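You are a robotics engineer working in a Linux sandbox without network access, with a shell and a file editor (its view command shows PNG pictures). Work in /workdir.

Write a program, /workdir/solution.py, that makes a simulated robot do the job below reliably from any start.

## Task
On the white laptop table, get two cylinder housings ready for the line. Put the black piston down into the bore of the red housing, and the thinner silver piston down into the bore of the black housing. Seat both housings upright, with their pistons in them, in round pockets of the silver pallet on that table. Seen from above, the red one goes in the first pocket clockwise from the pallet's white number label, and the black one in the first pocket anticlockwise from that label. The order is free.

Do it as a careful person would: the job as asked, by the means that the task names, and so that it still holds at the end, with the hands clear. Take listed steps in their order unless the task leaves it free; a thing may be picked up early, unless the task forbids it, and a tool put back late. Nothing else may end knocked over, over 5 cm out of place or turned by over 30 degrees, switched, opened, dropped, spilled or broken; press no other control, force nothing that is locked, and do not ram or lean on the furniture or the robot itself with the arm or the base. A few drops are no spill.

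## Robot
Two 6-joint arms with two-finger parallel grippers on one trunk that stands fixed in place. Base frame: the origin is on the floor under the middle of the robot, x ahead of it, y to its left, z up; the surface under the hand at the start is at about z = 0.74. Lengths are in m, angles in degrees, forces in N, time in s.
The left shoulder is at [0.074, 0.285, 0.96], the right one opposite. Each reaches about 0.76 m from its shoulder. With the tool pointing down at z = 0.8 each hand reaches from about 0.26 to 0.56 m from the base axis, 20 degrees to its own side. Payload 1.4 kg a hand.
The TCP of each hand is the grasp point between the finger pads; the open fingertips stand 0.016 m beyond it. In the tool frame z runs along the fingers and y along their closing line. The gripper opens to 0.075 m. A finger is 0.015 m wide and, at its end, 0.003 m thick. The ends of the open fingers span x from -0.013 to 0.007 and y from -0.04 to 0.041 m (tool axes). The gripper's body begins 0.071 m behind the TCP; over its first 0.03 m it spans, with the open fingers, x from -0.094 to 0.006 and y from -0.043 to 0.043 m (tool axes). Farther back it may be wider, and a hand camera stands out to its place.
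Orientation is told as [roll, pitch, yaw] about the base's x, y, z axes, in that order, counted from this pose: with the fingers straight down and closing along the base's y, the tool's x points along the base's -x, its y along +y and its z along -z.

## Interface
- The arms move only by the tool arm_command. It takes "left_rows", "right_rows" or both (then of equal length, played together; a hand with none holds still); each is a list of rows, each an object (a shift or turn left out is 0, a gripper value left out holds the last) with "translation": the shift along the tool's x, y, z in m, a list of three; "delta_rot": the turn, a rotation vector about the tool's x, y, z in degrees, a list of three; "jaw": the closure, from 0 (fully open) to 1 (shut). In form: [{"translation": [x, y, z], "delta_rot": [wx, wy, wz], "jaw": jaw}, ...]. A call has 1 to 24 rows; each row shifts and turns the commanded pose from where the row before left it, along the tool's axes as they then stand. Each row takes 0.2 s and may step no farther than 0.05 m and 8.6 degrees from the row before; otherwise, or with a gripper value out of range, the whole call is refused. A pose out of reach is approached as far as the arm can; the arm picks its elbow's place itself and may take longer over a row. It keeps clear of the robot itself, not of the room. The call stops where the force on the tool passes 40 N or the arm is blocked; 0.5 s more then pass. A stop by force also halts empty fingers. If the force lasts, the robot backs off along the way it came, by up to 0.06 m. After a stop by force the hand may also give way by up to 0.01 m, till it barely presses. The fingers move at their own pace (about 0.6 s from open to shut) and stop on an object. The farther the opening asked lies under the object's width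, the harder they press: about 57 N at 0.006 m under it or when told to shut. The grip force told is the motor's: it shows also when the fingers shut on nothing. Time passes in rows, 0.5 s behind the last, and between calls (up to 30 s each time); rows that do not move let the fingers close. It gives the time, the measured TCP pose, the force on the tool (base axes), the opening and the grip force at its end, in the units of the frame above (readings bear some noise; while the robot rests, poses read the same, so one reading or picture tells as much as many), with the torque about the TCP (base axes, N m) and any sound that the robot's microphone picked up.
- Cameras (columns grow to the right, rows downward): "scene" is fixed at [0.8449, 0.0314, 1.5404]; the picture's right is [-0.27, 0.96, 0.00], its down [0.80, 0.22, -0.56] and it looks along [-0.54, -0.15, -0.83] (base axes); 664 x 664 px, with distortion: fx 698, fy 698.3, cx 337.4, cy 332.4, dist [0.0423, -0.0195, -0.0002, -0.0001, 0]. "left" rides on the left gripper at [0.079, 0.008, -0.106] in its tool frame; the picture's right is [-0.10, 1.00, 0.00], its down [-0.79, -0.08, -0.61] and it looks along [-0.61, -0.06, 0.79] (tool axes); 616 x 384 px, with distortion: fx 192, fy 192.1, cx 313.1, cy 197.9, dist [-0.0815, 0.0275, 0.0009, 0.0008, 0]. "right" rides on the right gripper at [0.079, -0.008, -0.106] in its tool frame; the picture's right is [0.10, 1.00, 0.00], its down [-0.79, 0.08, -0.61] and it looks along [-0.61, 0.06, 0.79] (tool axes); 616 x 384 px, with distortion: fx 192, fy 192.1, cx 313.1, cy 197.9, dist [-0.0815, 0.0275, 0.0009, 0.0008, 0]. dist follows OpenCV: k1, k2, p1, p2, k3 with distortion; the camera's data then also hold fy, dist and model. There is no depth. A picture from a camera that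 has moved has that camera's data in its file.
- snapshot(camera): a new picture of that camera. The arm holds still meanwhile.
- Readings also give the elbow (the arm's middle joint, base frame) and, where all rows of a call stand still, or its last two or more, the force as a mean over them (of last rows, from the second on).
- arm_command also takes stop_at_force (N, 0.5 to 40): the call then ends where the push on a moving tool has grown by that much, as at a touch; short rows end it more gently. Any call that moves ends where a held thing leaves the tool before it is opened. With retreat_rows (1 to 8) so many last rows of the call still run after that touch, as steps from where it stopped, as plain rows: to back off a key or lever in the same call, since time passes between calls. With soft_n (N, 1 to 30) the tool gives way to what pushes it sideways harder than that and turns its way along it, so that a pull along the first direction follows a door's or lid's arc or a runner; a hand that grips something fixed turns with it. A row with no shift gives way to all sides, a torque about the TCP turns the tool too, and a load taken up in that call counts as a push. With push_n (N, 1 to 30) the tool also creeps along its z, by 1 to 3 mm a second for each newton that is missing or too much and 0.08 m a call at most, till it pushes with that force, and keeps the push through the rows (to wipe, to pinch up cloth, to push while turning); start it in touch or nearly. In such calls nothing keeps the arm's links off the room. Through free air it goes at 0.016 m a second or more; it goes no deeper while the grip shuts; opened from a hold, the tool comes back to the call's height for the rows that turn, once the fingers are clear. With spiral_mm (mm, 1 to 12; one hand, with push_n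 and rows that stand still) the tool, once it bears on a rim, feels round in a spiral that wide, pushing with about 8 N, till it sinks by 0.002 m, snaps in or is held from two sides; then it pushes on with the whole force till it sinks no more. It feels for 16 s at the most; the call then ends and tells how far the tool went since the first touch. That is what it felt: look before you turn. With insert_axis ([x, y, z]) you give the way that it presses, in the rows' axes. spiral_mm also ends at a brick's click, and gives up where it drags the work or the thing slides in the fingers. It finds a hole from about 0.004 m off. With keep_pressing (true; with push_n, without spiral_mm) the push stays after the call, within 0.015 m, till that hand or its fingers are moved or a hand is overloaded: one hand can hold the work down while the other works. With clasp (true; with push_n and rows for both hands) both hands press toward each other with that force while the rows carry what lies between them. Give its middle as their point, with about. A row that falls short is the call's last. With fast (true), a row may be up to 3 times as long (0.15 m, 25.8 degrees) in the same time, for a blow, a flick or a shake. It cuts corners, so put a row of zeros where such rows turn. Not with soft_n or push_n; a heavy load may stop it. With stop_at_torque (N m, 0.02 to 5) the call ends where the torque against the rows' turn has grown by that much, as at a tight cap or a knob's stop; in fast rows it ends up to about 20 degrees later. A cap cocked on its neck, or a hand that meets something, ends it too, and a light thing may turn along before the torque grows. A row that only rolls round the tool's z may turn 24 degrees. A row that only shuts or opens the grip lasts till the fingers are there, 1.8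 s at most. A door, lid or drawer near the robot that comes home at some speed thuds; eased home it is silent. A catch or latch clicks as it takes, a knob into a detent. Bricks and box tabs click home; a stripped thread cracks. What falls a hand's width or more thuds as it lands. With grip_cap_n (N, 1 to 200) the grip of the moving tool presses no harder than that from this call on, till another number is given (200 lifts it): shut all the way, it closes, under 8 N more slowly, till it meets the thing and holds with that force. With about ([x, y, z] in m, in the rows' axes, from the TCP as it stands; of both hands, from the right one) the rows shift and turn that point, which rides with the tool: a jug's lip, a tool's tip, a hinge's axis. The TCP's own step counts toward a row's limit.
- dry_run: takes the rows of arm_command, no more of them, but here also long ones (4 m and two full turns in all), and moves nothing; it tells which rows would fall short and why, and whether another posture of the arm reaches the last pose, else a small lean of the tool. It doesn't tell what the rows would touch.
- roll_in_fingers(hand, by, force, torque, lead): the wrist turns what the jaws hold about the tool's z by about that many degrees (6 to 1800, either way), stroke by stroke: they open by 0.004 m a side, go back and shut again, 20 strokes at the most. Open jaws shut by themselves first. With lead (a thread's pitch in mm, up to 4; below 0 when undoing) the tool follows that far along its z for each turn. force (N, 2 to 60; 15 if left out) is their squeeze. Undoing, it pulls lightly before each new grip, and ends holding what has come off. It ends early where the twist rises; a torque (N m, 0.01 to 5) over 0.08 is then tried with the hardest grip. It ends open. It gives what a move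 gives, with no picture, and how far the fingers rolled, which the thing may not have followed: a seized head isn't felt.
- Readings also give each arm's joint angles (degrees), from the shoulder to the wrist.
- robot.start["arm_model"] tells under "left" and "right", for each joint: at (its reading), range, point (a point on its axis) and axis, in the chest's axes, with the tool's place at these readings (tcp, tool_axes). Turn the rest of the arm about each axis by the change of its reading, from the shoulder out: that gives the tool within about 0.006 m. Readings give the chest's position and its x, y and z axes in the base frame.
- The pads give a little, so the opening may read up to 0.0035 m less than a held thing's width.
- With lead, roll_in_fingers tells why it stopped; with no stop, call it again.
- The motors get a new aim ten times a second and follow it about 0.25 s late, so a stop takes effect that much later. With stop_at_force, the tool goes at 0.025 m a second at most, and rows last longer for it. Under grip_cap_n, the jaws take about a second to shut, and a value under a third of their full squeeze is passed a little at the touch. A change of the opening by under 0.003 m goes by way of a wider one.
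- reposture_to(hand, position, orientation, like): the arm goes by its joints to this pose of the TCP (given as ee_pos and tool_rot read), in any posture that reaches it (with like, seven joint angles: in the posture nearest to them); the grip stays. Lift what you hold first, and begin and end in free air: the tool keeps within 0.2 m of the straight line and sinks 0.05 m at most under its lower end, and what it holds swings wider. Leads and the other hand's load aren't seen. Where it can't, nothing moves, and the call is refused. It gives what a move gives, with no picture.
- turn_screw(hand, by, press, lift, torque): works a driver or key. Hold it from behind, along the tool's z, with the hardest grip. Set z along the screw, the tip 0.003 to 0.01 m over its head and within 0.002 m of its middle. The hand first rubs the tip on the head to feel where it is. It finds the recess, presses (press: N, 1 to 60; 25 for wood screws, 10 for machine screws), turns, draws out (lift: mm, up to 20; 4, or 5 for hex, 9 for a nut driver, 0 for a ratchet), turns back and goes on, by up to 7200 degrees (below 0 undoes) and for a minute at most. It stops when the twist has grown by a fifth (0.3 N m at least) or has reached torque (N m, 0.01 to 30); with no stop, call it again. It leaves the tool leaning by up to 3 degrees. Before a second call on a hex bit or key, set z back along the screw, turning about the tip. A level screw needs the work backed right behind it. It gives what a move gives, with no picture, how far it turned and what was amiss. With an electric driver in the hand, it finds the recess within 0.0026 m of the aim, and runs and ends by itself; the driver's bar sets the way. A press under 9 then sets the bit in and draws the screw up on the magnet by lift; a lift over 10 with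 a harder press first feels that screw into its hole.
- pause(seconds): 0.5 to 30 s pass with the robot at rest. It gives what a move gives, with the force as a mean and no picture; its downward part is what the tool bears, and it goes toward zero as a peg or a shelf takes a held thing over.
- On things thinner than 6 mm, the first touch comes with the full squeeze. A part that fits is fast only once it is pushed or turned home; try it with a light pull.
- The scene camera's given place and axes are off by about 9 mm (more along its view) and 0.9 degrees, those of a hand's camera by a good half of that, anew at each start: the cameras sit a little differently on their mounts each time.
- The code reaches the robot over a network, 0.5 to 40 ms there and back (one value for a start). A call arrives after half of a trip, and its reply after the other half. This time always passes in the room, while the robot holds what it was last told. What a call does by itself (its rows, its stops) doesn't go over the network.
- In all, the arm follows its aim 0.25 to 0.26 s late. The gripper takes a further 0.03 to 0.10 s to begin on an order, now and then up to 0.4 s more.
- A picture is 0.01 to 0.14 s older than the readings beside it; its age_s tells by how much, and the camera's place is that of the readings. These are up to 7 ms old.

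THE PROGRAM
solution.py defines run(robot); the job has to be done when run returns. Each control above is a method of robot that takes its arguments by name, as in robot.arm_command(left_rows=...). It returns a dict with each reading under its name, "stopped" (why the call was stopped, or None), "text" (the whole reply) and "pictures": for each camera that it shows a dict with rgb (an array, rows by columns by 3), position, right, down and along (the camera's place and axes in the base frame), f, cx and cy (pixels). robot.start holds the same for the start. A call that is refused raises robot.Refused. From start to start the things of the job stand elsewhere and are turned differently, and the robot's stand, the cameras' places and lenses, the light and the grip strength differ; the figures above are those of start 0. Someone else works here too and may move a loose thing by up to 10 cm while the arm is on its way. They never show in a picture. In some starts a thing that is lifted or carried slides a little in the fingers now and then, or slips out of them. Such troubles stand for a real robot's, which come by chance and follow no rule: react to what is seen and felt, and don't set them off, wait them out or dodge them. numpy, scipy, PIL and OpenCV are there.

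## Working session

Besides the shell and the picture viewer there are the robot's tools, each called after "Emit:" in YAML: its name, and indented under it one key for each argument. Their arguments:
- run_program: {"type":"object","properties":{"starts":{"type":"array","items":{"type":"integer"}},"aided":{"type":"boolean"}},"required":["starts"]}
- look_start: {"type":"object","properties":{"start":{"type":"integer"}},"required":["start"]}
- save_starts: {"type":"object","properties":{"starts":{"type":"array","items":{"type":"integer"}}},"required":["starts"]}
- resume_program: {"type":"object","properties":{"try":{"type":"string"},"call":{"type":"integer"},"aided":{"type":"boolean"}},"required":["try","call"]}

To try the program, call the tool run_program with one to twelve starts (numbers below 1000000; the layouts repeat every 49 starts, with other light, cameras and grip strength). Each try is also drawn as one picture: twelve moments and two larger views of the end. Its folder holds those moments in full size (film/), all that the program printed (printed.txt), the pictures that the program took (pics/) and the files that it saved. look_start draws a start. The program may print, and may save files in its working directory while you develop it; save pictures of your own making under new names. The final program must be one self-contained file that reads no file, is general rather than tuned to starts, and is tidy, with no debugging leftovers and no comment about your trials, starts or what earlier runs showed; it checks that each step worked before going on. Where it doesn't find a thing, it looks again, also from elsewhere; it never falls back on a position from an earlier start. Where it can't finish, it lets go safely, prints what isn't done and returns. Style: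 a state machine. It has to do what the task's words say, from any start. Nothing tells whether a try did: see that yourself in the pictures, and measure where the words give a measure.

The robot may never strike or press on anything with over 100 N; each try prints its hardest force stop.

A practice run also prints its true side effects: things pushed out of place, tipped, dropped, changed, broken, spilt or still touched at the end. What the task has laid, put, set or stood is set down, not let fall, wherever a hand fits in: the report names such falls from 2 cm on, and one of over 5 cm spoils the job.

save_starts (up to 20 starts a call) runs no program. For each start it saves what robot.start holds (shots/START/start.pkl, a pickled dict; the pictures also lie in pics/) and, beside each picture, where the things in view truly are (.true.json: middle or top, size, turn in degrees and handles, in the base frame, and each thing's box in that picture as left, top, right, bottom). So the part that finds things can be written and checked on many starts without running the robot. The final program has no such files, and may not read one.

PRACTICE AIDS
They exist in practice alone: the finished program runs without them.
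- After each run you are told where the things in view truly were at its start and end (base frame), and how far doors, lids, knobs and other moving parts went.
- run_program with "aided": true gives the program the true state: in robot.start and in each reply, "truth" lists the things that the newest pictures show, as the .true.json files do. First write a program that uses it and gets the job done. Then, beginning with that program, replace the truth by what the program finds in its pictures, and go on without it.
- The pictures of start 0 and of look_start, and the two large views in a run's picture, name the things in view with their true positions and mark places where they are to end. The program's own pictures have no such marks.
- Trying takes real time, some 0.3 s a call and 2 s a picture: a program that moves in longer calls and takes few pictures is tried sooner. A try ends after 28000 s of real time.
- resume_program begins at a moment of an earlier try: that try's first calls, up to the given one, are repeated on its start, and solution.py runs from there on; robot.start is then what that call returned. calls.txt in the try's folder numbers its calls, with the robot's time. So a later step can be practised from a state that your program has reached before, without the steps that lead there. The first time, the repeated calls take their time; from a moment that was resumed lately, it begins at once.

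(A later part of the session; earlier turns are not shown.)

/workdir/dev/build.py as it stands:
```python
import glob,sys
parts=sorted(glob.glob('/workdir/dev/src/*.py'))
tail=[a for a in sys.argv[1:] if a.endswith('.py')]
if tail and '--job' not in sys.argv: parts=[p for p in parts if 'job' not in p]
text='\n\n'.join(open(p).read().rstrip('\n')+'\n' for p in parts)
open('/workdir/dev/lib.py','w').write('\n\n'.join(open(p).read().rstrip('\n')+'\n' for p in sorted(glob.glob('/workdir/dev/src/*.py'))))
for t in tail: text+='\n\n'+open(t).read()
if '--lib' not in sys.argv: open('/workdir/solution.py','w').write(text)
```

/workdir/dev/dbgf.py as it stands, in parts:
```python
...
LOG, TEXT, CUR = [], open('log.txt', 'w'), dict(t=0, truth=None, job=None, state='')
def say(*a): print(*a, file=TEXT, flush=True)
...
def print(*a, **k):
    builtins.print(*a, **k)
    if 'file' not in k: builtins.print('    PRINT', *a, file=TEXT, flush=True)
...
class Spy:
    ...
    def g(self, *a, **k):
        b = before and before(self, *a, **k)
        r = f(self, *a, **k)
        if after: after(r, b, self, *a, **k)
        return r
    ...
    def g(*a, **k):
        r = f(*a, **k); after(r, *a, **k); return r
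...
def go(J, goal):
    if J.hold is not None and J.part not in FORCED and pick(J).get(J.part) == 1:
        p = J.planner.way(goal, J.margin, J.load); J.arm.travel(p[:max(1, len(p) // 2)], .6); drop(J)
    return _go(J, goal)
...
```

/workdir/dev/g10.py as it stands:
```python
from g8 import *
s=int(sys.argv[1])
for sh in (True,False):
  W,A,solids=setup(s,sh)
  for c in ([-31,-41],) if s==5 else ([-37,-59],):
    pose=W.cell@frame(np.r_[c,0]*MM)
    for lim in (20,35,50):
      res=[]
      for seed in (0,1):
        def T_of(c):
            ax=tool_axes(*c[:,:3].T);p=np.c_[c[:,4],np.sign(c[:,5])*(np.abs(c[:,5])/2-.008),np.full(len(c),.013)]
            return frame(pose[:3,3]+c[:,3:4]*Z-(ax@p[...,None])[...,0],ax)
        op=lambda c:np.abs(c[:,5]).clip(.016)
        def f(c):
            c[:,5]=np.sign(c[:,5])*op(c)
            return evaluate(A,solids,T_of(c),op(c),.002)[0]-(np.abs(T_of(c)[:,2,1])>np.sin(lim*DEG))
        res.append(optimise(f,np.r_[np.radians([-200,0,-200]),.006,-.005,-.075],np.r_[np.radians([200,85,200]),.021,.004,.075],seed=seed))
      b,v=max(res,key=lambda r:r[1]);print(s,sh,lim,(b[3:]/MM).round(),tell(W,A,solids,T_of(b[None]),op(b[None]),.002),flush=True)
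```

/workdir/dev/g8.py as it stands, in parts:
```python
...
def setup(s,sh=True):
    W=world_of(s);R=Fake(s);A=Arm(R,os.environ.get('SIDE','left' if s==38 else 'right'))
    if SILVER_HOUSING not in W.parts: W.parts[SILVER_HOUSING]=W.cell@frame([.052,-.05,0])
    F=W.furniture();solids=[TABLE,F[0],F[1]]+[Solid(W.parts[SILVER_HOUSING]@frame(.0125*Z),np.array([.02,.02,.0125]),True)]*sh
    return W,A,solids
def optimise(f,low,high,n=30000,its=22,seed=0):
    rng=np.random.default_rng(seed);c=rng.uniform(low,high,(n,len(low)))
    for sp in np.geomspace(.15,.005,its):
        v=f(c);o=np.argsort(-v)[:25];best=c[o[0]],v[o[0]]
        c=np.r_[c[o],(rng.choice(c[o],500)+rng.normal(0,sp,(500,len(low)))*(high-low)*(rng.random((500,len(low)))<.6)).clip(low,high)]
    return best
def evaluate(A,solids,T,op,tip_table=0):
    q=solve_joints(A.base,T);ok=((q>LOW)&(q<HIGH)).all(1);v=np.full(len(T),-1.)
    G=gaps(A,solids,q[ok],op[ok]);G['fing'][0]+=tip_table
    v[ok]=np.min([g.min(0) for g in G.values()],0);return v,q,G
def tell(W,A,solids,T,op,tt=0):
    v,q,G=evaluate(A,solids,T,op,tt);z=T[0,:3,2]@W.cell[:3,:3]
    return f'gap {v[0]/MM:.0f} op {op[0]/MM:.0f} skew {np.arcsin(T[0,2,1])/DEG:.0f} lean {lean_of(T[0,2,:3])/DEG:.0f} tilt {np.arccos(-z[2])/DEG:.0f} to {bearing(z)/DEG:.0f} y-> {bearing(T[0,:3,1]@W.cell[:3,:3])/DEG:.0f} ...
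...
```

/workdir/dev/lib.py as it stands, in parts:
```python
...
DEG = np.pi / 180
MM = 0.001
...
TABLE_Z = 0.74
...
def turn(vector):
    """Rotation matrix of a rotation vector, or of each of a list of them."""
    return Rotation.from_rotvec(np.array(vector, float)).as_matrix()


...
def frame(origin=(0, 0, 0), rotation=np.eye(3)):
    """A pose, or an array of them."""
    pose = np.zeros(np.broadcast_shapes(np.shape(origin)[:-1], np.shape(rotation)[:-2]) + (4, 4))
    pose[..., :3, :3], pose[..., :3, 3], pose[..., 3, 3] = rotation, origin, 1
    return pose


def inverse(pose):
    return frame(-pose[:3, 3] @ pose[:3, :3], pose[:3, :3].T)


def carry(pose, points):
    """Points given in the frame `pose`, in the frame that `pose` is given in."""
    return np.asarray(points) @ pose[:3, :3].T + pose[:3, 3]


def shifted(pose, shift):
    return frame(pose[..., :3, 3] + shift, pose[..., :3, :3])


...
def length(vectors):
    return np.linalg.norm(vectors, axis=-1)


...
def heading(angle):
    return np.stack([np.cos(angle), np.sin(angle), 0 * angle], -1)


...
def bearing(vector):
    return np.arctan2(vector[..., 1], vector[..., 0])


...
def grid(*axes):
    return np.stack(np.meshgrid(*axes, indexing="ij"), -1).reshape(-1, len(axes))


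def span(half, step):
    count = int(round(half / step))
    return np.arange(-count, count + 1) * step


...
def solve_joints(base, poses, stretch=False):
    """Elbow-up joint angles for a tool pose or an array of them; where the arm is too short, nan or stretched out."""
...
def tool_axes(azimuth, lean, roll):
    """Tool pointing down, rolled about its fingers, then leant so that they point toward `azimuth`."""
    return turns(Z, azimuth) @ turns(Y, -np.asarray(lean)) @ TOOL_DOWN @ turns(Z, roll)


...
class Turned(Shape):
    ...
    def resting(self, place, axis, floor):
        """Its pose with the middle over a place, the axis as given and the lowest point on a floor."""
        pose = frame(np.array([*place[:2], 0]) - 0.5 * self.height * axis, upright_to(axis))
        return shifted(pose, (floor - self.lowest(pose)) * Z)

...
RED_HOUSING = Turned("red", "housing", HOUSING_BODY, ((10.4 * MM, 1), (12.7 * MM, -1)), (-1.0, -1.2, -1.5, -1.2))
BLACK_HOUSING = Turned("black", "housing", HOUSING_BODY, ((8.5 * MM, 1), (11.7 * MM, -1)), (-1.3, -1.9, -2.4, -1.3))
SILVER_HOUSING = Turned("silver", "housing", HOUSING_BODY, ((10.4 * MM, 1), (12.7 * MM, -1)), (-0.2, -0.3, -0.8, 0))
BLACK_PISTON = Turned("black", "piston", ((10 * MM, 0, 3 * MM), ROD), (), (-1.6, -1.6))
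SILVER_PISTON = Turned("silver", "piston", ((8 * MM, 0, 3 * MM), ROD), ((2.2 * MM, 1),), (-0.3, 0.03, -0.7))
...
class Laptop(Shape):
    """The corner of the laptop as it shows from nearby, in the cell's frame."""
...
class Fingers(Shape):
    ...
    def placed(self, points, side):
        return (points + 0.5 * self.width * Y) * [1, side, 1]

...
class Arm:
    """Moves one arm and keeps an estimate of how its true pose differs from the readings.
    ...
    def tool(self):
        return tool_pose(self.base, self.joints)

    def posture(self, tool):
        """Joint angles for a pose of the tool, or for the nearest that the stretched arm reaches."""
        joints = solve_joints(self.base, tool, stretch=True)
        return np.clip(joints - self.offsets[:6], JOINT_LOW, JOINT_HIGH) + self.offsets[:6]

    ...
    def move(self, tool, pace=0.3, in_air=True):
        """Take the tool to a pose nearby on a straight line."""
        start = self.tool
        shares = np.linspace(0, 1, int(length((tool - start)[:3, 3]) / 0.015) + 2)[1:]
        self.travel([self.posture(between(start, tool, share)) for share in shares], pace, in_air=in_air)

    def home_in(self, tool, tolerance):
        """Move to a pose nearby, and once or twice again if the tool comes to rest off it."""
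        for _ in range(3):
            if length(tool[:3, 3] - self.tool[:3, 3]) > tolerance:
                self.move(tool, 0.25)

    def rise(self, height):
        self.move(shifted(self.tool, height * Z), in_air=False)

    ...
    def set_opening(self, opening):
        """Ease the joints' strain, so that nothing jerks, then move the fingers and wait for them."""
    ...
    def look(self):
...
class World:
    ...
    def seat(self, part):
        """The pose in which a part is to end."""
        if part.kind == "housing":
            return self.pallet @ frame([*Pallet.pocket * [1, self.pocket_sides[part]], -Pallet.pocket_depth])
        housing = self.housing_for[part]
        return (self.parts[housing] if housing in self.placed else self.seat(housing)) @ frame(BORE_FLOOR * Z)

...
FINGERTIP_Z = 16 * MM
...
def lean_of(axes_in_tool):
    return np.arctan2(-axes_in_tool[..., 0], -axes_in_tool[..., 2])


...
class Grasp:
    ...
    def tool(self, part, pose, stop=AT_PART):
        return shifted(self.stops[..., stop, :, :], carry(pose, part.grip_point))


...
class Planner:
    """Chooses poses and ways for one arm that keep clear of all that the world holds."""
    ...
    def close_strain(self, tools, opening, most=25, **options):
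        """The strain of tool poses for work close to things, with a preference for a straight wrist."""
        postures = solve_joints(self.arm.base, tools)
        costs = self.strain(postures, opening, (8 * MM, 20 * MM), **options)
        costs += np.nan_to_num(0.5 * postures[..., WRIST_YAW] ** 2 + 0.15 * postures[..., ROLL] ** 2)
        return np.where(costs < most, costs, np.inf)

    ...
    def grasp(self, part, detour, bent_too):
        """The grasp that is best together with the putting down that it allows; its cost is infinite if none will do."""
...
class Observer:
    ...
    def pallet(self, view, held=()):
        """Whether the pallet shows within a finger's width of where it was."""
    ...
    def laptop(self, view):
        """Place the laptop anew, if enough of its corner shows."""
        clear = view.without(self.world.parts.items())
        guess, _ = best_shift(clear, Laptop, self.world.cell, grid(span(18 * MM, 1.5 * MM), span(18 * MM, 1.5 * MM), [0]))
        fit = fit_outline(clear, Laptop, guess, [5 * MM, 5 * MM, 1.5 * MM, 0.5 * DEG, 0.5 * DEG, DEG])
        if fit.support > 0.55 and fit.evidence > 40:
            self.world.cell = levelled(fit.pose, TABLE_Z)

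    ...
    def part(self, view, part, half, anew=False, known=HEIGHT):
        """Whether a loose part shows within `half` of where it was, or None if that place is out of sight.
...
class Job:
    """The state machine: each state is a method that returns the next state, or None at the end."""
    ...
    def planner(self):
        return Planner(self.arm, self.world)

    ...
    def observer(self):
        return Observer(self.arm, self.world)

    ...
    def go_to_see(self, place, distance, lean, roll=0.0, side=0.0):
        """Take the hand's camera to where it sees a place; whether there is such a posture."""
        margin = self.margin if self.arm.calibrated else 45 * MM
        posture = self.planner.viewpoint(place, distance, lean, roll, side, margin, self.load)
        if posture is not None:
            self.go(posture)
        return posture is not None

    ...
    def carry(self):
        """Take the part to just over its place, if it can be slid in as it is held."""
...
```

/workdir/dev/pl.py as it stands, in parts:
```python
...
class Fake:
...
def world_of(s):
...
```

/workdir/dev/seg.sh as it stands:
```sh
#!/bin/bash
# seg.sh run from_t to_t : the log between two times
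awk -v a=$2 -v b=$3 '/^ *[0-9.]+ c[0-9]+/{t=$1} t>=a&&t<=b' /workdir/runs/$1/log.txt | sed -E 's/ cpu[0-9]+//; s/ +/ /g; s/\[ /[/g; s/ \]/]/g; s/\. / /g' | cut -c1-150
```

```bash
cd /workdir/dev; cat > g11.py <<'E'
# planner cost for the silver piston after the laptop is turned about a pivot
from pl import *
import lib
from g8 import gaps
s=int(sys.argv[1]);W=world_of(s);R=Fake(s);A=Arm(R,'left' if s==38 else 'right');part=SILVER_PISTON
cell=W.cell
if SILVER_HOUSING not in W.parts: W.parts[SILVER_HOUSING]=W.cell@frame([.052,-.05,0])
for p in (RED_HOUSING,BLACK_HOUSING): W.parts[p]=W.seat(p);W.placed.add(p)
W.parts.pop(BLACK_PISTON,None)
print('piston',carry(inverse(cell),W.parts[part][:3,3])/MM,'sh',carry(inverse(cell),W.parts[SILVER_HOUSING][:3,3])/MM,'base',carry(inverse(cell),A.base)/MM,'pallet',carry(inverse(cell),W.pallet[:3,3])/MM)
for pivot,ang in eval(sys.argv[2]):
    p=np.r_[pivot,0]*MM;M=frame(p)@frame(rotation=turn(ang*DEG*Z))@frame(-p)
    W.cell=cell@M;P=Planner(A,W);t=time.time();g=P.grasp(part,6,True);pose=W.parts[part]
    o=f'{pivot} {ang} corner {M[:2,3]/MM} centre {length(carry(M,np.array([-.185,.119,0]))-[-.185,.119,0])/MM:.0f} plug {(carry(M,np.array([.03,.16,0]))-[.03,.16,0])[:2]/MM} piston {carry(inverse(W.cell),pose[:3,3])[:2]/MM} cost {g.cost:.1f}'
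    if np.isfinite(g.cost):
        T=g.tool(part,pose);o+=f' lean {lean_of(T[2,:3])/DEG:.0f} skew {np.arcsin(T[2,1])/DEG:.0f} q {(solve_joints(A.base,T)/DEG).round()}'
    print(o,f'{time.time()-t:.0f}s',flush=True)
E
(python g11.py 5 "[((0,160),-6),((0,160),-10),((0,160),-13),((-185,250),-6),((-185,250),-10),((0,1000),-1.2),((0,1000),-2)]" > o0.txt &  python g11.py 38 "[((0,160),-13),((-100,160),-20),((-185,250),-10),((-185,250),-16),((0,1000),-2.6),((-100,400),-8)]" > o1.txt; wait); cat o0.txt o1.txt
```

```text
piston [-31.46 -40.63   0.  ] sh [ 52.37 -50.44   0.  ] base [-232.43  365.56  220.  ] pallet [142.27 333.36  41.  ]
(0, 160) -6 corner [-16.72   0.88] centre 20 plug [-0.16 -3.14] piston [-10.32 -42.82] cost 17.6 lean -24 skew -23 q [ -6.  70.  52.  65.  32. -29.] 44s
(0, 160) -10 corner [-27.78   2.43] centre 33 plug [-0.46 -5.21] piston [  3.86 -43.04] cost 9.0 lean 50 skew -25 q [-6. 65. 63. 62. 54. 71.] 3s
(0, 160) -13 corner [-35.99   4.1 ] centre 43 plug [-0.77 -6.75] piston [ 14.48 -42.56] cost 3.4 lean 45 skew -16 q [-8. 52. 84. 37. 47. 60.] 4s
(-185, 250) -6 corner [-27.15 -17.97] centre 14 plug [-10.59 -21.98] piston [ -1.92 -22.99] cost 36.0 lean -11 skew -33 q [-7. 70. 51. 64. 34. -7.] 44s
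(-185, 250) -10 corner [-46.22 -28.33] centre 23 plug [-18.89 -35.97] piston [16.67 -9.55] cost 2.9 lean -10 skew -8 q [-12.  60.  66.  56.  13. -46.] 3s
(0, 1000) -1.2 corner [-20.94   0.22] centre 19 plug [-17.6   -0.44] piston [ -9.66 -41.06] cost 14.7 lean -30 skew -21 q [ -4.  69.  59.  60.  35. -40.] 43s
(0, 1000) -2 corner [-34.9    0.61] centre 31 plug [-29.33  -0.54] piston [  4.88 -41.09] cost 7.1 lean 40 skew -25 q [-8. 62. 65. 58. 46. 62.] 4s
piston [-36.77 -59.27   0.  ] sh [ 52. -50.   0.] base [507.32 430.64 220.  ] pallet [ 42.65 341.58  41.  ]
(0, 160) -13 corner [-35.99   4.1 ] centre 43 plug [-0.77 -6.75] piston [ 13.5  -61.92] cost 15.5 lean 56 skew 34 q [-3. 84. 38. -4. 16. 48.] 24s
(-100, 160) -20 corner [-60.75 -24.55] centre 33 plug [ -7.84 -44.46] piston [ 34.41 -24.42] cost 14.5 lean 56 skew 33 q [-5. 85. 36. -2.  9. 42.] 24s
(-185, 250) -10 corner [-46.22 -28.33] centre 23 plug [-18.89 -35.97] piston [ 14.68 -28.83] cost 15.0 lean 56 skew 33 q [-4. 84. 37. -3. 12. 44.] 24s
(-185, 250) -16 corner [-76.08 -41.31] centre 36 plug [-33.14 -55.78] piston [42.73 -6.43] cost 14.5 lean 56 skew 33 q [-5. 85. 36. -3.  8. 43.] 24s
(0, 1000) -2.6 corner [-45.36   1.03] centre 41 plug [-38.14  -0.5 ] piston [ 11.32 -59.85] cost 14.7 lean 56 skew 33 q [-4. 84. 37. -3. 11. 44.] 21s
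(-100, 400) -8 corner [-56.64 -10.02] centre 41 plug [-34.67 -15.76] piston [ 26.53 -46.  ] cost 14.5 lean 56 skew 33 q [-5. 85. 36. -2.  8. 43.] 21s
```

```bash
cd /workdir/dev; cat force2.py; cat > shove.py <<'E'

# ---- experiment: shove the laptop
def tsay(J):
    J.arm.look()
    cell = CUR['cell0']
    for t in CUR['truth'] or []:
        if t['name'] in ('laptop', 'network plug', 'laptop lid', 'network plug tab', 'network lead'):
            say('      ', t['name'], carry(inverse(cell), np.array(t['centre'])) / MM, t.get('yaw'), t.get('now'))
def shove(J):
    arm, world = J.arm, J.world
    CUR['cell0'] = world.cell
    J.go_to_see(carry(world.cell, [0, 0.03, 0.02]), 0.18, 10 * DEG)
    J.observer.laptop(arm.look())
    CUR['cell0'] = world.cell
    tsay(J)
    arm.set_opening(0)
    place = carry(world.cell, [0.02, 0.03, 0.008])
    axes = tool_axes(*grid(bearing(place - arm.base) + span(60 * DEG, 10 * DEG), np.arange(-10, 56, 5) * DEG, span(100 * DEG, 10 * DEG)).T)
    tools = frame(place - FINGERTIP_Z * axes[..., 2], axes)
    costs = J.planner.close_strain(tools, 0, near_lid=True) + J.planner.close_strain(shifted(tools, 0.05 * Z), 0) + 2 * (1 + axes[:, 2, 2])
    tool = tools[costs.argmin()]
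    say('cost', costs.min(), 'axes in cell', (world.cell[:3, :3].T @ tool[:3, :3]).round(2).tolist(), arm.posture(tool) / DEG)
    J.go(arm.posture(shifted(tool, 0.05 * Z)))
    J.observer.laptop(arm.look())
    arm.move(tool); arm.home_in(tool, 3 * MM)
    way = -world.cell[:3, 0]
    for d in range(10, 101, 10):
        arm.move(shifted(tool, d * MM * way), 0.1, in_air=False)
        f = np.array(CUR['reply'][arm.side + '_contact_force']) @ world.cell[:3, :3]
        tip = carry(inverse(CUR['cell0']), carry(arm.tool, FINGERTIP_Z * Z)) / MM
        say('  aim', d, 'tip', tip, 'force', f)
        if d % 20 == 0: tsay(J)
        if tip[0] < -35: break
    arm.move(shifted(arm.tool, -0.02 * way), 0.2, in_air=False)
    arm.rise(0.05)
    tsay(J)
    return None
_choose = Job.choose
def choose(J):
    if J.arm.calibrated:
        return shove(J)
    return _choose(J)
Job.choose = choose
E
cat dbg.py shove.py > dbgf.py; python build.py dbgf.py --job
```

```text
# ---- forced faults (development only): let parts slip out
FORCED = set()
def pick(J):
    r = np.random.default_rng(int(abs(J.robot.start['right_ee_pos'][0]) * 1e4))
    return {JOB[r.integers(2)]: r.integers(3), JOB[2 + r.integers(2)]: r.integers(3)}
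def drop(J):
    FORCED.add(J.part); A = J.arm
    say('    FORCED drop', J.part, (A.tool @ J.hold)[:3, 3] / MM)
    A.play([{'jaw': float(1 - (J.part.grip_width + 5 * MM) / FULL_OPEN)}]); A.play([{}] * 2); A.play([{'jaw': 1.0}])
    raise Interrupted('forced')
_lift, _align, _go = Job.lift, Job.align, Job.go
def lift(J):
    if J.part not in FORCED and pick(J).get(J.part) == 0:
        J.arm.move(J.way_out.pop(0), .4); drop(J)
    return _lift(J)
def align(J):
    if J.part not in FORCED and pick(J).get(J.part) == 2: drop(J)
    return _align(J)
def go(J, goal):
    if J.hold is not None and J.part not in FORCED and pick(J).get(J.part) == 1:
        p = J.planner.way(goal, J.margin, J.load); J.arm.travel(p[:max(1, len(p) // 2)], .6); drop(J)
    return _go(J, goal)
Job.lift, Job.align, Job.go = lift, align, go
```

Emit:
run_program:
  starts: [5,38]
  aided: true

```text
start 5: the program ran to its end; ended at 110 s after 44 calls; force stops 0; side effects: none; picture: runs/025_start5/film.png
truly, at the start (base frame, m): large piston middle [0.684, -0.165, 0.752], turned -119.0 degrees; housing red top [0.556, -0.327, 0.743], turned -42.0 degrees; small piston middle [0.484, -0.46, 0.752], turned 76.0 degrees; housing black top [0.487, -0.14, 0.753], turned 62.0 degrees; large-bore housing middle [0.556, -0.327, 0.752], turned -52.0 degrees; fourth pocket of pallet 04 top [0.293, -0.052, 0.777], turned -136.0 degrees; small-bore housing middle [0.485, -0.141, 0.762], turned 153.0 degrees; second pocket of pallet 04 top [0.37, -0.131, 0.777], turned -136.0 degrees; carrier pallet middle [0.356, -0.068, 0.76], turned -136.0 degrees; network plug tab middle [0.379, -0.285, 0.765], turned to -0.0 degrees (shut 0.0, open 18.0); network plug middle [0.379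, -0.285, 0.754], turned -137.0 degrees; laptop middle [0.263, -0.448, 0.752], turned -137.0 degrees; laptop lid middle [0.394, -0.588, 0.869], turned to 125.2 degrees (shut 0.0, open 135.0); network lead middle [0.549, -0.12, 0.746]; large-bore housing middle [0.552, -0.41, 0.752], turned 135.0 degrees
truly, at the end (base frame, m): large piston middle [0.684, -0.165, 0.752], turned -119.0 degrees; housing red top [0.556, -0.327, 0.743], turned -42.0 degrees; small piston middle [0.484, -0.46, 0.752], turned 76.0 degrees; housing black top [0.494, -0.151, 0.753], turned 61.0 degrees; large-bore housing middle [0.556, -0.327, 0.752], turned -52.0 degrees; fourth pocket of pallet 04 top [0.293, -0.052, 0.777], turned -136.0 degrees; small-bore housing middle [0.493, -0.153, 0.762], turned 154.0 degrees; second pocket of pallet 04 top [0.37, -0.131, 0.777], turned -136.0 degrees; laptop lid middle [0.391, -0.597, 0.866], turned to 127.0 degrees (shut 0.0, open 135.0); laptop middle [0.261, -0.452, 0.752], turned -138.0 degrees; network plug tab middle [0.379, -0.291, 0.765], turned to -0.0 degrees (shut 0.0, open 18.0); network plug middle [0.38, -0.291, 0.754], turned -138.0 degrees
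truly, parts that move: network plug tab turns from 0 (shut) to 18 (open) degrees: -0 at the start, -0 to -0 on the way, -0 at the end; laptop lid turns from 0 (shut) to 135 (open) degrees: 125.2 at the start, 125.2 to 127 on the way, 127 at the end
Not done: the red housing is not in its place.
Not done: the black housing is not in its place.
Not done: the black piston is not in its place.
Not done: the silver piston is not in its place.

start 38: the program ran to its end; ended at 1058 s after 634 calls; force stops 25, the hardest at 40 N; side effects: none; picture: runs/025_start38/film.png
truly, at the start (base frame, m): large piston middle [0.534, 0.423, 0.752], turned -3.0 degrees; housing red top [0.639, 0.286, 0.743], turned -147.0 degrees; small piston middle [0.79, 0.244, 0.752], turned -160.0 degrees; housing black top [0.5, 0.332, 0.743], turned 42.0 degrees; large-bore housing middle [0.639, 0.286, 0.752], turned -157.0 degrees; fourth pocket of pallet 04 top [0.383, 0.045, 0.777], turned -140.0 degrees; small-bore housing middle [0.5, 0.332, 0.752], turned 136.0 degrees; second pocket of pallet 04 top [0.455, -0.039, 0.777], turned -140.0 degrees; carrier pallet middle [0.445, 0.025, 0.76], turned -140.0 degrees; air pressure knob middle [0.263, 0.574, 0.943], turned to 180.0 degrees (shut 0.0, open 240.0); network lead middle [0.434, 0.302, 0.745]; teaching pin middle [0.3, 0.581, 0.805], turned -135.0 degrees; small piston middle [0.401, 0.65, 0.818], turned -135.0 degrees; network plug tab middle [0.604, 0.132, 0.765], turned to -0.0 degrees (shut 0.0, open 18.0); network plug middle [0.603, 0.132, 0.754], turned -47.0 degrees; large piston middle [0.381, 0.67, 0.818], turned -135.0 degrees
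truly, at the end (base frame, m): large piston middle [0.534, 0.423, 0.752], turned -3.0 degrees; housing red top [0.639, 0.286, 0.743], turned -147.0 degrees; small piston middle [0.79, 0.244, 0.752], turned -160.0 degrees; housing black top [0.5, 0.332, 0.743], turned 42.0 degrees; large-bore housing middle [0.639, 0.286, 0.752], turned -157.0 degrees; fourth pocket of pallet 04 top [0.383, 0.045, 0.777], turned -140.0 degrees; small-bore housing middle [0.5, 0.332, 0.752], turned 136.0 degrees; second pocket of pallet 04 top [0.455, -0.039, 0.777], turned -140.0 degrees; network lead middle [0.436, 0.302, 0.745]
truly, parts that move: air pressure knob turns from 0 (shut) to 240 (open) degrees: 180 at the start, 180 to 180 on the way, 180 at the end; network plug tab turns from 0 (shut) to 18 (open) degrees: -0 at the start, -0 to -0 on the way, -0 at the end; laptop lid turns from 0 (shut) to 135 (open) degrees: 125.1 at the start, 125.1 to 135 on the way, 135 at the end
 tool passed its limit at 40 N (the readings are from after the stop); the commanded pose is now the measured one
choose: stopped in row 9 (left hand): the force on the tool passed its limit at 40 N (the readings are from after the stop); the commanded pose is now the measured one
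choose: stopped in row 9 (left hand): the force on the tool passed its limit at 40 N (the readings are from after the stop); the commanded pose is now the measured one
choose: stopped in row 24 (left hand): the force on the tool passed its limit at 40 N (the readings are from after the stop); the commanded pose is now the measured one
choose: stopped in row 23 (left hand): the force on the tool passed its limit at 40 N (the readings are from after the stop); the commanded pose is now the measured one
choose: stopped in row 11 (left hand): the force on the tool passed its limit at 40 N (the readings are from after the stop); the commanded pose is now the measured one
choose: stopped in row 3 (left hand): the force on the tool passed its limit at 40 N (the readings are from after the stop); the commanded pose is now the measured one
choose: stopped in row 19 (left hand): the force on the tool passed its limit at 40 N (the readings are from after the stop); the commanded pose is now the measured one
choose: stopped in row 10 (left hand): the force on the tool passed its limit at 40 N (the readings are from after the stop); the commanded pose is now the measured one
choose: stopped in row 21 (left hand): the force on the tool passed its limit at 40 N (the readings are from after the stop); the commanded pose is now the measured one
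choose: stopped in row 11 (left hand): the force on the tool passed its limit at 40 N (the readings are from after the stop); the commanded pose is now the measured one
choose: stopped in row 24 (left hand): the force on the tool passed its limit at 40 N (the readings are from after the stop); the commanded pose is now the measured one
choose: stopped in row 8 (left hand): the force on the tool passed its limit at 40 N (the readings are from after the stop); the commanded pose is now the measured one
choose: stopped in row 24 (left hand): the force on the tool passed its limit at 40 N (the readings are from after the stop); the commanded pose is now the measured one
Not done: the red housing is not in its place.
Not done: the black housing is not in its place.
Not done: the black piston is not in its place.
Not done: the silver piston is not in its place.
```

```bash
cd /workdir/dev; ./seg.sh 025_start5 46 120 | grep -v "look" | head -60; ./seg.sh 025_start38 0 110 | grep -vE "look|fit|correct|search_pal" | head -50
```

```text
 104.3 c43 finish black housing r w0.1 q[-16 42 83 46 -13 -14.]
 PRINT Not done: the red housing is not in its place.
 PRINT Not done: the black housing is not in its place.
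 PRINT Not done: the black piston is not in its place.
 PRINT Not done: the silver piston is not in its place.
 0.0 c0 survey None r w74.7 q[51 30 76 73 -1 51.]
 search red housing floor 0.740 merit 1.02 sup 0.81 [637.2 280.4 731.3] 2
 discover red housing True [641.8 284.5 740.] 0
 search black housing floor 0.740 merit 1.03 sup 0.76 [501.4 328.7 738.2] 3
 discover black housing True [503.7 330 740.] 0
 search silver housing floor 0.740 merit 1.05 sup 0.66 [727.4 300.1 730.5] 1
 discover silver housing True [730.4 303.4 740.] 0
 search black piston floor 0.740 merit 1.03 sup 0.70 [536.4 420.3 738.4] 2
 discover black piston True [537.9 421.1 740.] 0
 search silver piston floor 0.740 merit 0.63 sup 0.31 [511.1 362.8 747.5] 98
 discover silver piston True [511.7 363.1 748.3] 98
 8.4 c5 choose None r w74.7 q[-29 -25 95 70 1 0.]
 34.5 c6 calibrate black housing l w74.9 q[30 -25 94 70 0 0.]
 mount False [79.4 7.9 -106.]
 mount True [77.8 8.1 -101.3]
 laptop moved [4.6 0.6 0.2]
 network plug tab [19.3 162.3 25.] None -0.0
 network plug [20 163.1 14.] -47.0 None
 laptop [-177 123.7 12.] -47.0 None
 laptop lid [-178.2 -66.6 129.] None 125.1
 network lead [259.6 168.9 5.] None None
cost 1.0686529529860112 axes in cell [[-0.52, 0.73, -0.44], [0.85, 0.38, -0.37], [-0.1, -0.56, -0.82]] [-2 65.9 62.6 16.6 2.7 -76.2]
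 laptop moved [-3.9 0.4 -0.]
 aim 10 tip [10.1 27.2 8.8] force [0.8 -1 0.2]
 aim 20 tip [6.1 26.2 8.2] force [12.6 11.3 3.]
 network plug tab [19.3 162.3 25.] None -0.0
 network plug [20 163.1 14.] -47.0 None
 laptop [-177 123.7 12.] -47.0 None
 laptop lid [-178.9 -67.3 129.] None 125.1
 network lead [259.6 168.9 5.] None None
 aim 30 tip [4.8 23.2 3.5] force [14.4 10.2 3.2]
 aim 40 tip [2.4 21.6 0.] force [10.8 5.5 3.6]
 network plug [20 163.1 14.] -47.0 None
 network plug tab [19.3 162.3 25.] None -0.0
 laptop [-177 123.7 12.] -47.0 None
 laptop lid [-178.9 -67.3 129.] None 125.2
 network lead [259.6 168.9 5.] None None
 aim 50 tip [-0.7 19.4 -0.] force [12.6 5.7 3.3]
 aim 60 tip [-7 14.5 -2.2] force [13.6 4.8 8.2]
 network plug [20 163.1 14.] -47.0 None
 network plug tab [19.3 162.3 25.] None -0.0
 laptop [-177 123.7 12.] -47.0 None
 laptop lid [-178.1 -68 128.] None 125.4
 network lead [259.6 168.9 5.] None None
 STOP/SOUND stopped in row 7 (left hand): the force on the tool passed its limit at 40 N (the readings are from after the stop); the commanded pose is
 PRINT choose: stopped in row 7 (left hand): the force on the tool passed its limit at 40 N (the readings are from after the stop); the commanded pose
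 90.7 c37 recover black housing l w0.0 q[-4 83 27 36 -2 -81.]
 anchored None
 anchored None
 short by 9 [-0.3 0.6 0.2 0.5 -0.1 0.5]
```

View /workdir/runs/025_start5/film.png

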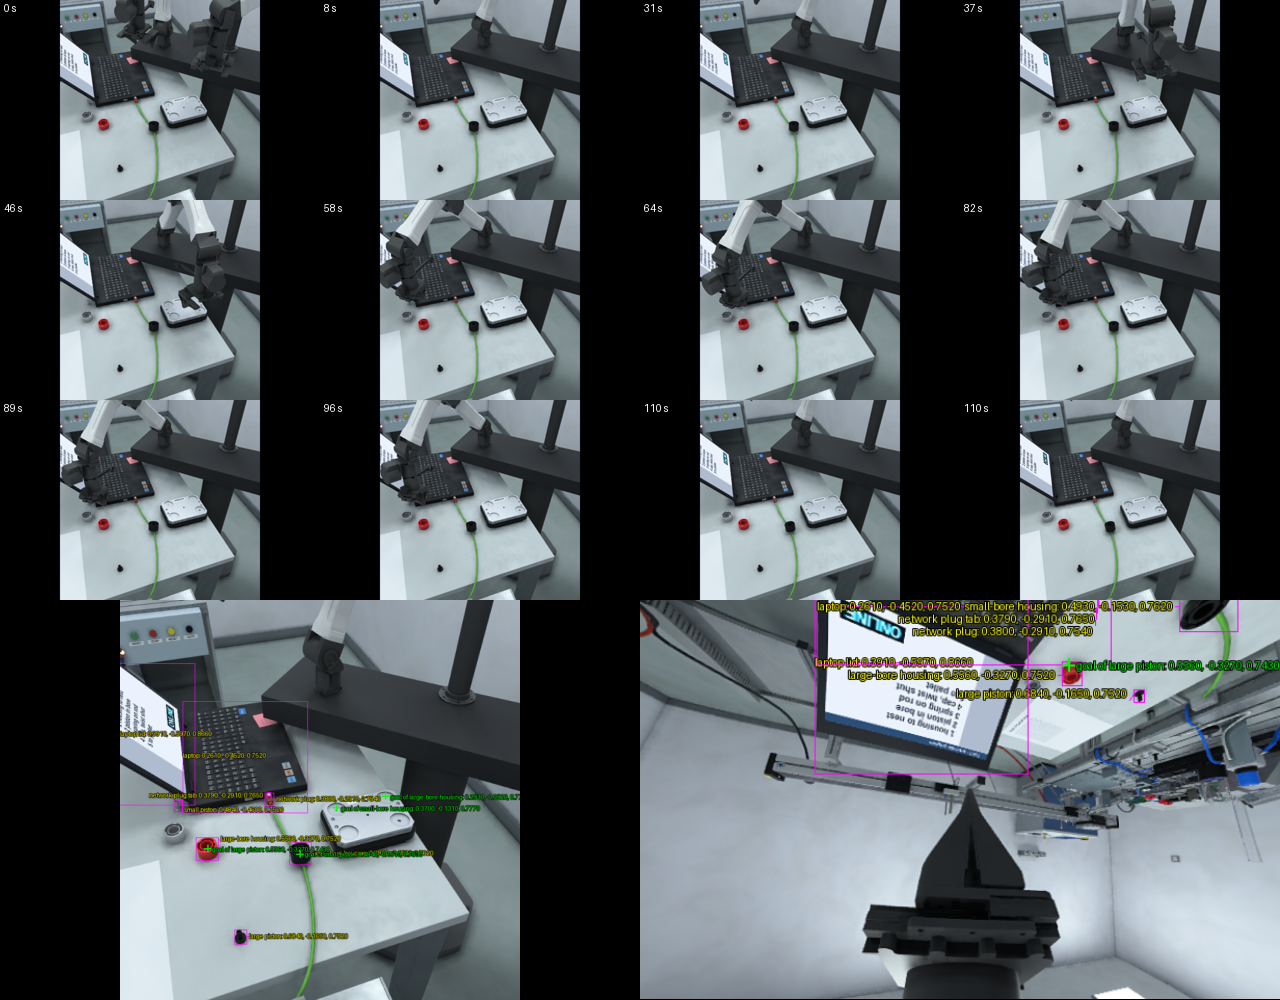

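```bash
cd /workdir/dev; grep -E "aim|cost|laptop \[|lid" ../runs/025_start5/log.txt | cut -c1-140
```

```text
       laptop [-182.   122.8   12. ] -137.0 None
       laptop lid [-182.   -68.9  129. ] None 125.2
cost 0.009369242768845262 axes in cell [[-0.71, 0.7, 0.0], [0.7, 0.71, 0.0], [0.0, 0.0, -1.0]] [-10.3  54.8  74.3  50.9   0.   -9.1]
  aim 10 tip [10.8 29.9  4.4] force [ 6.  -7.7 -2.8]
  aim 20 tip [ 7.8 29.6  6.3] force [ 5.2 -4.7 -2.1]
       laptop [-182.   122.8   12. ] -137.0 None
       laptop lid [-182.   -68.9  128. ] None 125.2
  aim 30 tip [ 7.4 29.7  6.6] force [ 5.2 -2.  -2.1]
  aim 40 tip [ 7.  29.6  6.8] force [ 7.  -0.6 -3.6]
       laptop [-182.   122.8   12. ] -137.0 None
       laptop lid [-182.7  -69.6  128. ] None 125.3
  aim 50 tip [ 6.8 29.2  7.1] force [ 6.9  3.5 -2.8]
  aim 60 tip [ 6.6 29.   7.2] force [12.9 -1.7 -3.2]
       laptop [-182.   122.8   12. ] -137.0 None
       laptop lid [-182.7  -69.6  128. ] None 125.5
  aim 70 tip [ 6.5 28.5  7.6] force [12.6 -0.9 -2.7]
  aim 80 tip [ 5.7 27.4  8.2] force [12.6  3.4 -2.4]
       laptop [-182.7  122.1   12. ] -137.0 None
       laptop lid [-183.4  -70.4  128. ] None 125.8
  aim 90 tip [ 1.5 23.8 10.9] force [16.   0.8 -3.2]
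  aim 100 tip [-1.4 21.6 11.7] force [16.4 -0.3 -1.2]
       laptop [-186.2  121.3   12. ] -138.0 None
       laptop lid [-190.4  -73.4  126. ] None 126.9
       laptop lid [-190.4  -73.4  126. ] None 127.0
       laptop [-186.2  121.3   12. ] -138.0 None
```

```bash
cd /workdir/dev
python build.py; python g10.py 5; python - <<'E'
from pl import *
for s in (5,8,17,38,42,43,46,47,44,15,18,6,37,23,14):
    W=world_of(s);R=Fake(s);A=Arm(R,'left' if s==38 else 'right')
    if SILVER_PISTON in W.parts: print(s,(carry(inverse(W.cell),W.parts[SILVER_PISTON][:3,3])/MM).round()[:2],(carry(inverse(W.cell),A.base)/MM).round()[:2])
E
```

```text
5 True 20 [ 21.  -2. -75.] gap 10 op 75 skew 20 lean -38 tilt 42 to -168 y-> 126 q [ -3  69  60  77  34 -81] fing:lid cam:lid
5 True 35 [21. -3. 75.] gap 11 op 75 skew -25 lean 56 tilt 60 to -157 y-> -51 q [-5 72 51 86 55 95] fing:table body:lid
5 True 50 [21. -2. 75.] gap 11 op 75 skew -25 lean 57 tilt 60 to -157 y-> -51 q [-5 72 50 87 55 95] fing:table body:lid
5 False 20 [ 20.  -4. -75.] gap 14 op 75 skew 16 lean -37 tilt 40 to -176 y-> 114 q [ -4  76  44  87  30 -69] fing:table body:lid cam:lid
5 False 35 [ 21.  -5. -75.] gap 12 op 75 skew 13 lean -39 tilt 41 to -174 y-> 112 q [ -3  77  44  87  31 -65] fing:base
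5 False 50 [ 21.   1. -75.] gap 13 op 75 skew 17 lean -36 tilt 39 to -174 y-> 118 q [ -3  74  49  84  30 -72] fing:base cam:lid
5 [-31. -41.] [-232.  366.]
8 [  15. -101.] [-231.  316.]
17 [ -7. -55.] [-231.  316.]
38 [-37. -59.] [507. 431.]
42 [ -3. -63.] [-280.  314.]
43 [-20. -78.] [-232.  366.]
46 [-20. -80.] [-232.  366.]
47 [-31. -77.] [-228.  266.]
44 [ 50. -96.] [-228.  266.]
15 [  59. -109.] [-280.  314.]
18 [33. -1.] [-181.  317.]
6 [40.  5.] [-181.  317.]
37 [53. -1.] [-179.  268.]
23 [47. 10.] [-231.  316.]
14 [30. 59.] [-232.  366.]
```

```bash
cd /workdir/dev; cat > g12.py <<'E'
from g8 import *
s=int(sys.argv[1]);sh=sys.argv[2]=='1'
W,A,solids=setup(s,sh);pose=W.parts[SILVER_PISTON]
for op,clear,xlo,xhi,bite in ((.024,.008,-.007,.003,.003),(.024,.002,-.007,.003,.003),(.018,.002,-.007,.003,.003),(.034,.002,-.007,.003,.003),(.018,.002,-.007,.005,.001)):
  for lim in (25,50):
    res=[]
    def T_of(c):
        ax=tool_axes(*c[:,:3].T);p=np.c_[c[:,4],c[:,5],np.full(len(c),.016-bite)]
        return frame(pose[:3,3]+c[:,3:4]*Z-(ax@p[...,None])[...,0],ax)
    def f(c):
        T=T_of(c);return np.minimum(evaluate(A,solids,T,np.full(len(c),op),.002)[0],evaluate(A,solids,T,np.full(len(c),.008),.002)[0])-(np.abs(T[:,2,1])>np.sin(lim*DEG))
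    y=op/2-.004-clear+1e-6
    for seed in (0,1):
        res.append(optimise(f,np.r_[np.radians([-200,0,-200]),.008,xlo,-y],np.r_[np.radians([200,85,200]),.022,xhi,y],seed=seed))
    b,v=max(res,key=lambda r:r[1]);print(op,clear,bite,lim,(b[3:]/MM).round(),f'{v/MM:.0f}',tell(W,A,solids,T_of(b[None]),np.array([op]),.002),flush=True)
E
(python g12.py 5 1 > o0.txt & python g12.py 5 0 > o1.txt; wait); cat o0.txt; echo; cat o1.txt; sed -n 1,30p src/10_kinematics.py
```

```text
0.024 0.008 0.003 25 [15.  3.  0.] -4 gap -4 op 24 skew -25 lean -38 tilt 44 to -154 y-> 88 q [ -3  83  35  78  42 -29] fing:lid
0.024 0.008 0.003 50 [16.  3. -0.] -4 gap -4 op 24 skew -31 lean -38 tilt 48 to -149 y-> 88 q [ -2  79  44  71  46 -26] fing:table
0.024 0.002 0.003 25 [19.  3.  6.] -4 gap -4 op 24 skew -23 lean -43 tilt 48 to -153 y-> 94 q [ -3  86  29  83  45 -32] fing:lid
0.024 0.002 0.003 50 [16.  3. -0.] -4 gap -4 op 24 skew -31 lean -38 tilt 47 to -149 y-> 88 q [ -2  79  44  71  46 -26] fing:lid
0.018 0.002 0.003 25 [20.  3.  3.] -4 gap -4 op 18 skew -23 lean -42 tilt 47 to -155 y-> 92 q [ -3  88  27  84  44 -31] fing:lid
0.018 0.002 0.003 50 [17.  3. -1.] -3 gap -3 op 18 skew -33 lean -39 tilt 49 to -148 y-> 88 q [ -2  79  45  71  47 -25] fing:table
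0.034 0.002 0.003 25 [15. -0. -4.] -6 gap -6 op 34 skew -0 lean -32 tilt 32 to -154 y-> 116 q [ -4  64  67  59  31 -71] fing:lid
0.034 0.002 0.003 50 [15.  3.  4.] -5 gap -5 op 34 skew -29 lean -38 tilt 46 to -149 y-> 90 q [ -3  79  44  70  45 -29] fing:lid
0.018 0.002 0.001 25 [17.  5.  3.] -3 gap -3 op 18 skew -19 lean -38 tilt 42 to -156 y-> 92 q [ -3  84  31  81  39 -35] fing:lid
0.018 0.002 0.001 50 [18.  5.  3.] -2 gap -2 op 18 skew -29 lean -28 tilt 39 to -156 y-> 72 q [ -5  85  27  82  37 -18] fing:sh

0.024 0.008 0.003 25 [15.  3.  0.] -3 gap -3 op 24 skew -25 lean -39 tilt 45 to -156 y-> 87 q [ -3  88  26  84  42 -28] fing:lid
0.024 0.008 0.003 50 [12.  3.  0.] -1 gap -1 op 24 skew -36 lean -31 tilt 46 to -153 y-> 73 q [ -4  88  26  83  44 -13] fing:base
0.024 0.002 0.003 25 [12.  3. -4.] -3 gap -3 op 24 skew -25 lean -33 tilt 40 to -158 y-> 79 q [ -4  87  26  84  37 -23] fing:lid
0.024 0.002 0.003 50 [9. 3. 4.] -0 gap -0 op 24 skew -41 lean -30 tilt 49 to -151 y-> 70 q [-4 88 26 82 47 -8] fing:table
0.018 0.002 0.003 25 [18.  3.  1.] -3 gap -3 op 18 skew -25 lean -41 tilt 47 to -155 y-> 89 q [ -3  88  26  85  43 -28] fing:lid
0.018 0.002 0.003 50 [9. 3. 0.] 0 gap 0 op 18 skew -39 lean -30 tilt 48 to -152 y-> 71 q [-4 88 26 82 46 -9] fing:table body:table
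0.034 0.002 0.003 25 [ 9.  3. -3.] -3 gap -3 op 34 skew -25 lean -33 tilt 41 to -157 y-> 80 q [ -4  87  26  83  38 -24] fing:lid
0.034 0.002 0.003 50 [10.  3.  8.] -1 gap -1 op 34 skew -44 lean -30 tilt 51 to -150 y-> 71 q [-3 88 27 81 49 -7] fing:table
0.018 0.002 0.001 25 [15.  5.  3.] -1 gap -1 op 18 skew -25 lean -38 tilt 45 to -154 y-> 88 q [ -3  87  26  83  42 -28] fing:lid
0.018 0.002 0.001 50 [8. 5. 2.] 1 gap 1 op 18 skew -37 lean -29 tilt 46 to -152 y-> 71 q [ -4  87  26  81  44 -12] fing:table
# ---------------------------------------------------------------- kinematics
# Joints are counted as on the right arm: swing, shoulder, elbow, wrist pitch, wrist yaw, roll.

SHOULDER_OUT, SHOULDER_Z = 0.02, 0.96
UPPER_ARM = 0.264
FOREARM = np.array([0.245, 0.0, 0.06])
WRIST_LINK = 0.074
TCP_FROM_WRIST = np.array([0.044, 0.0, 0.1663])
TOOL_AT_HOME = turn(90 * DEG * Y)
TOOL_DOWN = np.diag([-1.0, 1.0, -1.0])
JOINT_LOW = np.array([-140, -85, 28, -86, -80, -116]) * DEG
JOINT_HIGH = np.array([140, 115, 170, 86, 80, 116]) * DEG
# The last stretch before each limit, and the cost of using it up. A straight elbow is weak along the arm.
JOINT_ZONE = np.array([15, 15, 32, 18, 15, 15]) * DEG
JOINT_COST = np.array([3, 3, 6, 3, 3, 2])


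def turns(axis, angles):
    """Rotation matrices about a coordinate axis, for any array of angles."""
    skew = np.cross(np.eye(3), axis)
    angles = np.asarray(angles)[..., None, None]
    return np.eye(3) + np.sin(angles) * skew + (1 - np.cos(angles)) * (skew @ skew)


def link_frames(base, joints):
    """(origin, axes) of the six joints and of the tool; joints may be an array of postures."""
    swing, shoulder, elbow, pitch, yaw, roll = np.moveaxis(joints, -1, 0)
    steps = [(np.zeros(3), Z, swing), (SHOULDER_OUT * X, Y, shoulder), (UPPER_ARM * Z, Y, elbow - 90 * DEG),
             (FOREARM, Y, pitch), (WRIST_LINK * X, -Z, yaw), (np.zeros(3), X, roll)]
    origin, axes, links = base, np.eye(3), []
```

```bash
cd /workdir/dev; cat > g13.py <<'E'
from g8 import *
s=int(sys.argv[1]);sh=sys.argv[2]=='1'
for ang in (125,116,105,90):
  lib.Laptop.lid=frame(29*MM*Z,turn(ang*DEG*X))
  W,A,solids=setup(s,sh);pose=W.parts[SILVER_PISTON]
  for op,clear,xlo,xhi,bite in ((.024,.008,-.007,.003,.003),):
   for lim in (30,):
    res=[]
    def T_of(c):
        ax=tool_axes(*c[:,:3].T);p=np.c_[c[:,4],c[:,5],np.full(len(c),.016-bite)]
        return frame(pose[:3,3]+c[:,3:4]*Z-(ax@p[...,None])[...,0],ax)
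    def f(c):
        T=T_of(c);return np.minimum(evaluate(A,solids,T,np.full(len(c),op),.002)[0],evaluate(A,solids,T,np.full(len(c),.008),.002)[0])-(np.abs(T[:,2,1])>np.sin(lim*DEG))
    y=op/2-.004-clear+1e-6
    for seed in (0,1):
        res.append(optimise(f,np.r_[np.radians([-200,0,-200]),.015,xlo,-y],np.r_[np.radians([200,85,200]),.022,xhi,y],seed=seed))
    b,v=max(res,key=lambda r:r[1]);print(ang,(b[3:]/MM).round(),f'{v/MM:.0f}',tell(W,A,solids,T_of(b[None]),np.array([op]),.002),flush=True)
E
(python g13.py 5 1 > o0.txt & python g13.py 5 0 > o1.txt; wait); cat o0.txt; echo; cat o1.txt
```

```text
125 [15.  3.  0.] -4 gap -4 op 24 skew -30 lean -38 tilt 47 to -150 y-> 88 q [ -2  80  43  72  45 -27] fing:lid
116 [15.  3. -0.] -3 gap -3 op 24 skew -30 lean -22 tilt 36 to -158 y-> 61 q [ -7  84  26  82  34 -11] fing:sh body:lid
105 [17.  3.  0.] 4 gap 4 op 24 skew -23 lean -8 tilt 25 to -166 y-> 35 q [-12  81  26  82  23   4] body:lid fore:lid
90 [21.  3. -0.] 5 gap 5 op 24 skew -30 lean -20 tilt 35 to -158 y-> 57 q [-7 83 27 83 33 -9] fing:lid fore:lid

125 [15.  3. -0.] -2 gap -2 op 24 skew -30 lean -36 tilt 46 to -154 y-> 81 q [ -3  88  26  84  43 -21] fing:lid
116 [19.  3. -0.] -2 gap -2 op 24 skew -30 lean -36 tilt 46 to -154 y-> 82 q [ -3  87  26  84  43 -21] fing:lid
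105 [15.  3. -0.] 4 gap 4 op 24 skew -30 lean -13 tilt 33 to -160 y-> 46 q [-9 83 26 82 31 -1] fing:lid body:lid
90 [21.  3. -0.] 5 gap 5 op 24 skew -30 lean -20 tilt 35 to -158 y-> 57 q [-7 83 27 83 33 -9] fing:lid fore:lid
```

```bash
cd /workdir/dev; cat > g14.py <<'E'
from pl import *
import lib
s=5;W=world_of(s);R=Fake(s);A=Arm(R,'right');part=SILVER_PISTON
for p in (RED_HOUSING,BLACK_HOUSING): W.parts[p]=W.seat(p);W.placed.add(p)
W.parts.pop(BLACK_PISTON,None)
for mid,b in eval(sys.argv[1]):
    ax=Z if b is None else W.cell[:3,:3]@(np.sin(part.lying_tilt)*heading(b*DEG)+np.cos(part.lying_tilt)*Z)
    pose=W.parts[part]=part.resting(carry(W.cell,np.r_[mid,0]*MM),ax,TABLE_Z)
    P=Planner(A,W);t=time.time();g=P.grasp(part,6,True)
    o=f'{mid} {b} cost {g.cost:.1f}'
    if np.isfinite(g.cost):
        T=g.tool(part,pose);o+=f' lean {lean_of(pose[:3,2]@T[:3,:3])/DEG:.0f} skew {np.arcsin(pose[:3,2]@T[:3,1])/DEG:.0f} q {(solve_joints(A.base,T)/DEG).round()}'
    print(o,f'{time.time()-t:.0f}s',flush=True)
E
(python g14.py "[((-21,-58),-60),((-11,-41),0),((-15,-75),-60),((-14,-53),-35)]" > o0.txt & python g14.py "[((-21,-58),None),((-16,-67),None),((-10,-41),None),((-19,-41),None),((-28,-75),None)]" > o1.txt; wait); cat o0.txt; echo; cat o1.txt
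```

```text
(-21, -58) -60 cost inf 42s
(-11, -41) 0 cost 42.6 lean 90 skew 9 q [-10.  72.  45.  68.  10. -44.] 51s
(-15, -75) -60 cost 75.9 lean 106 skew -49 q [-11.  77.  37.  68.  20. -47.] 37s
(-14, -53) -35 cost 63.7 lean 93 skew -24 q [-11.  76.  37.  71.  12. -44.] 44s

(-21, -58) None cost 40.1 lean -21 skew -25 q [ -7.  76.  40.  70.  32. -27.] 60s
(-16, -67) None cost 15.8 lean -18 skew -26 q [ -7.  68.  55.  55.  31. -35.] 59s
(-10, -41) None cost 18.0 lean -33 skew -26 q [ -1.  71.  56.  59.  41. -38.] 62s
(-19, -41) None cost inf 56s
(-28, -75) None cost 36.5 lean -23 skew -29 q [ -7.  75.  45.  63.  36. -31.] 49s
```

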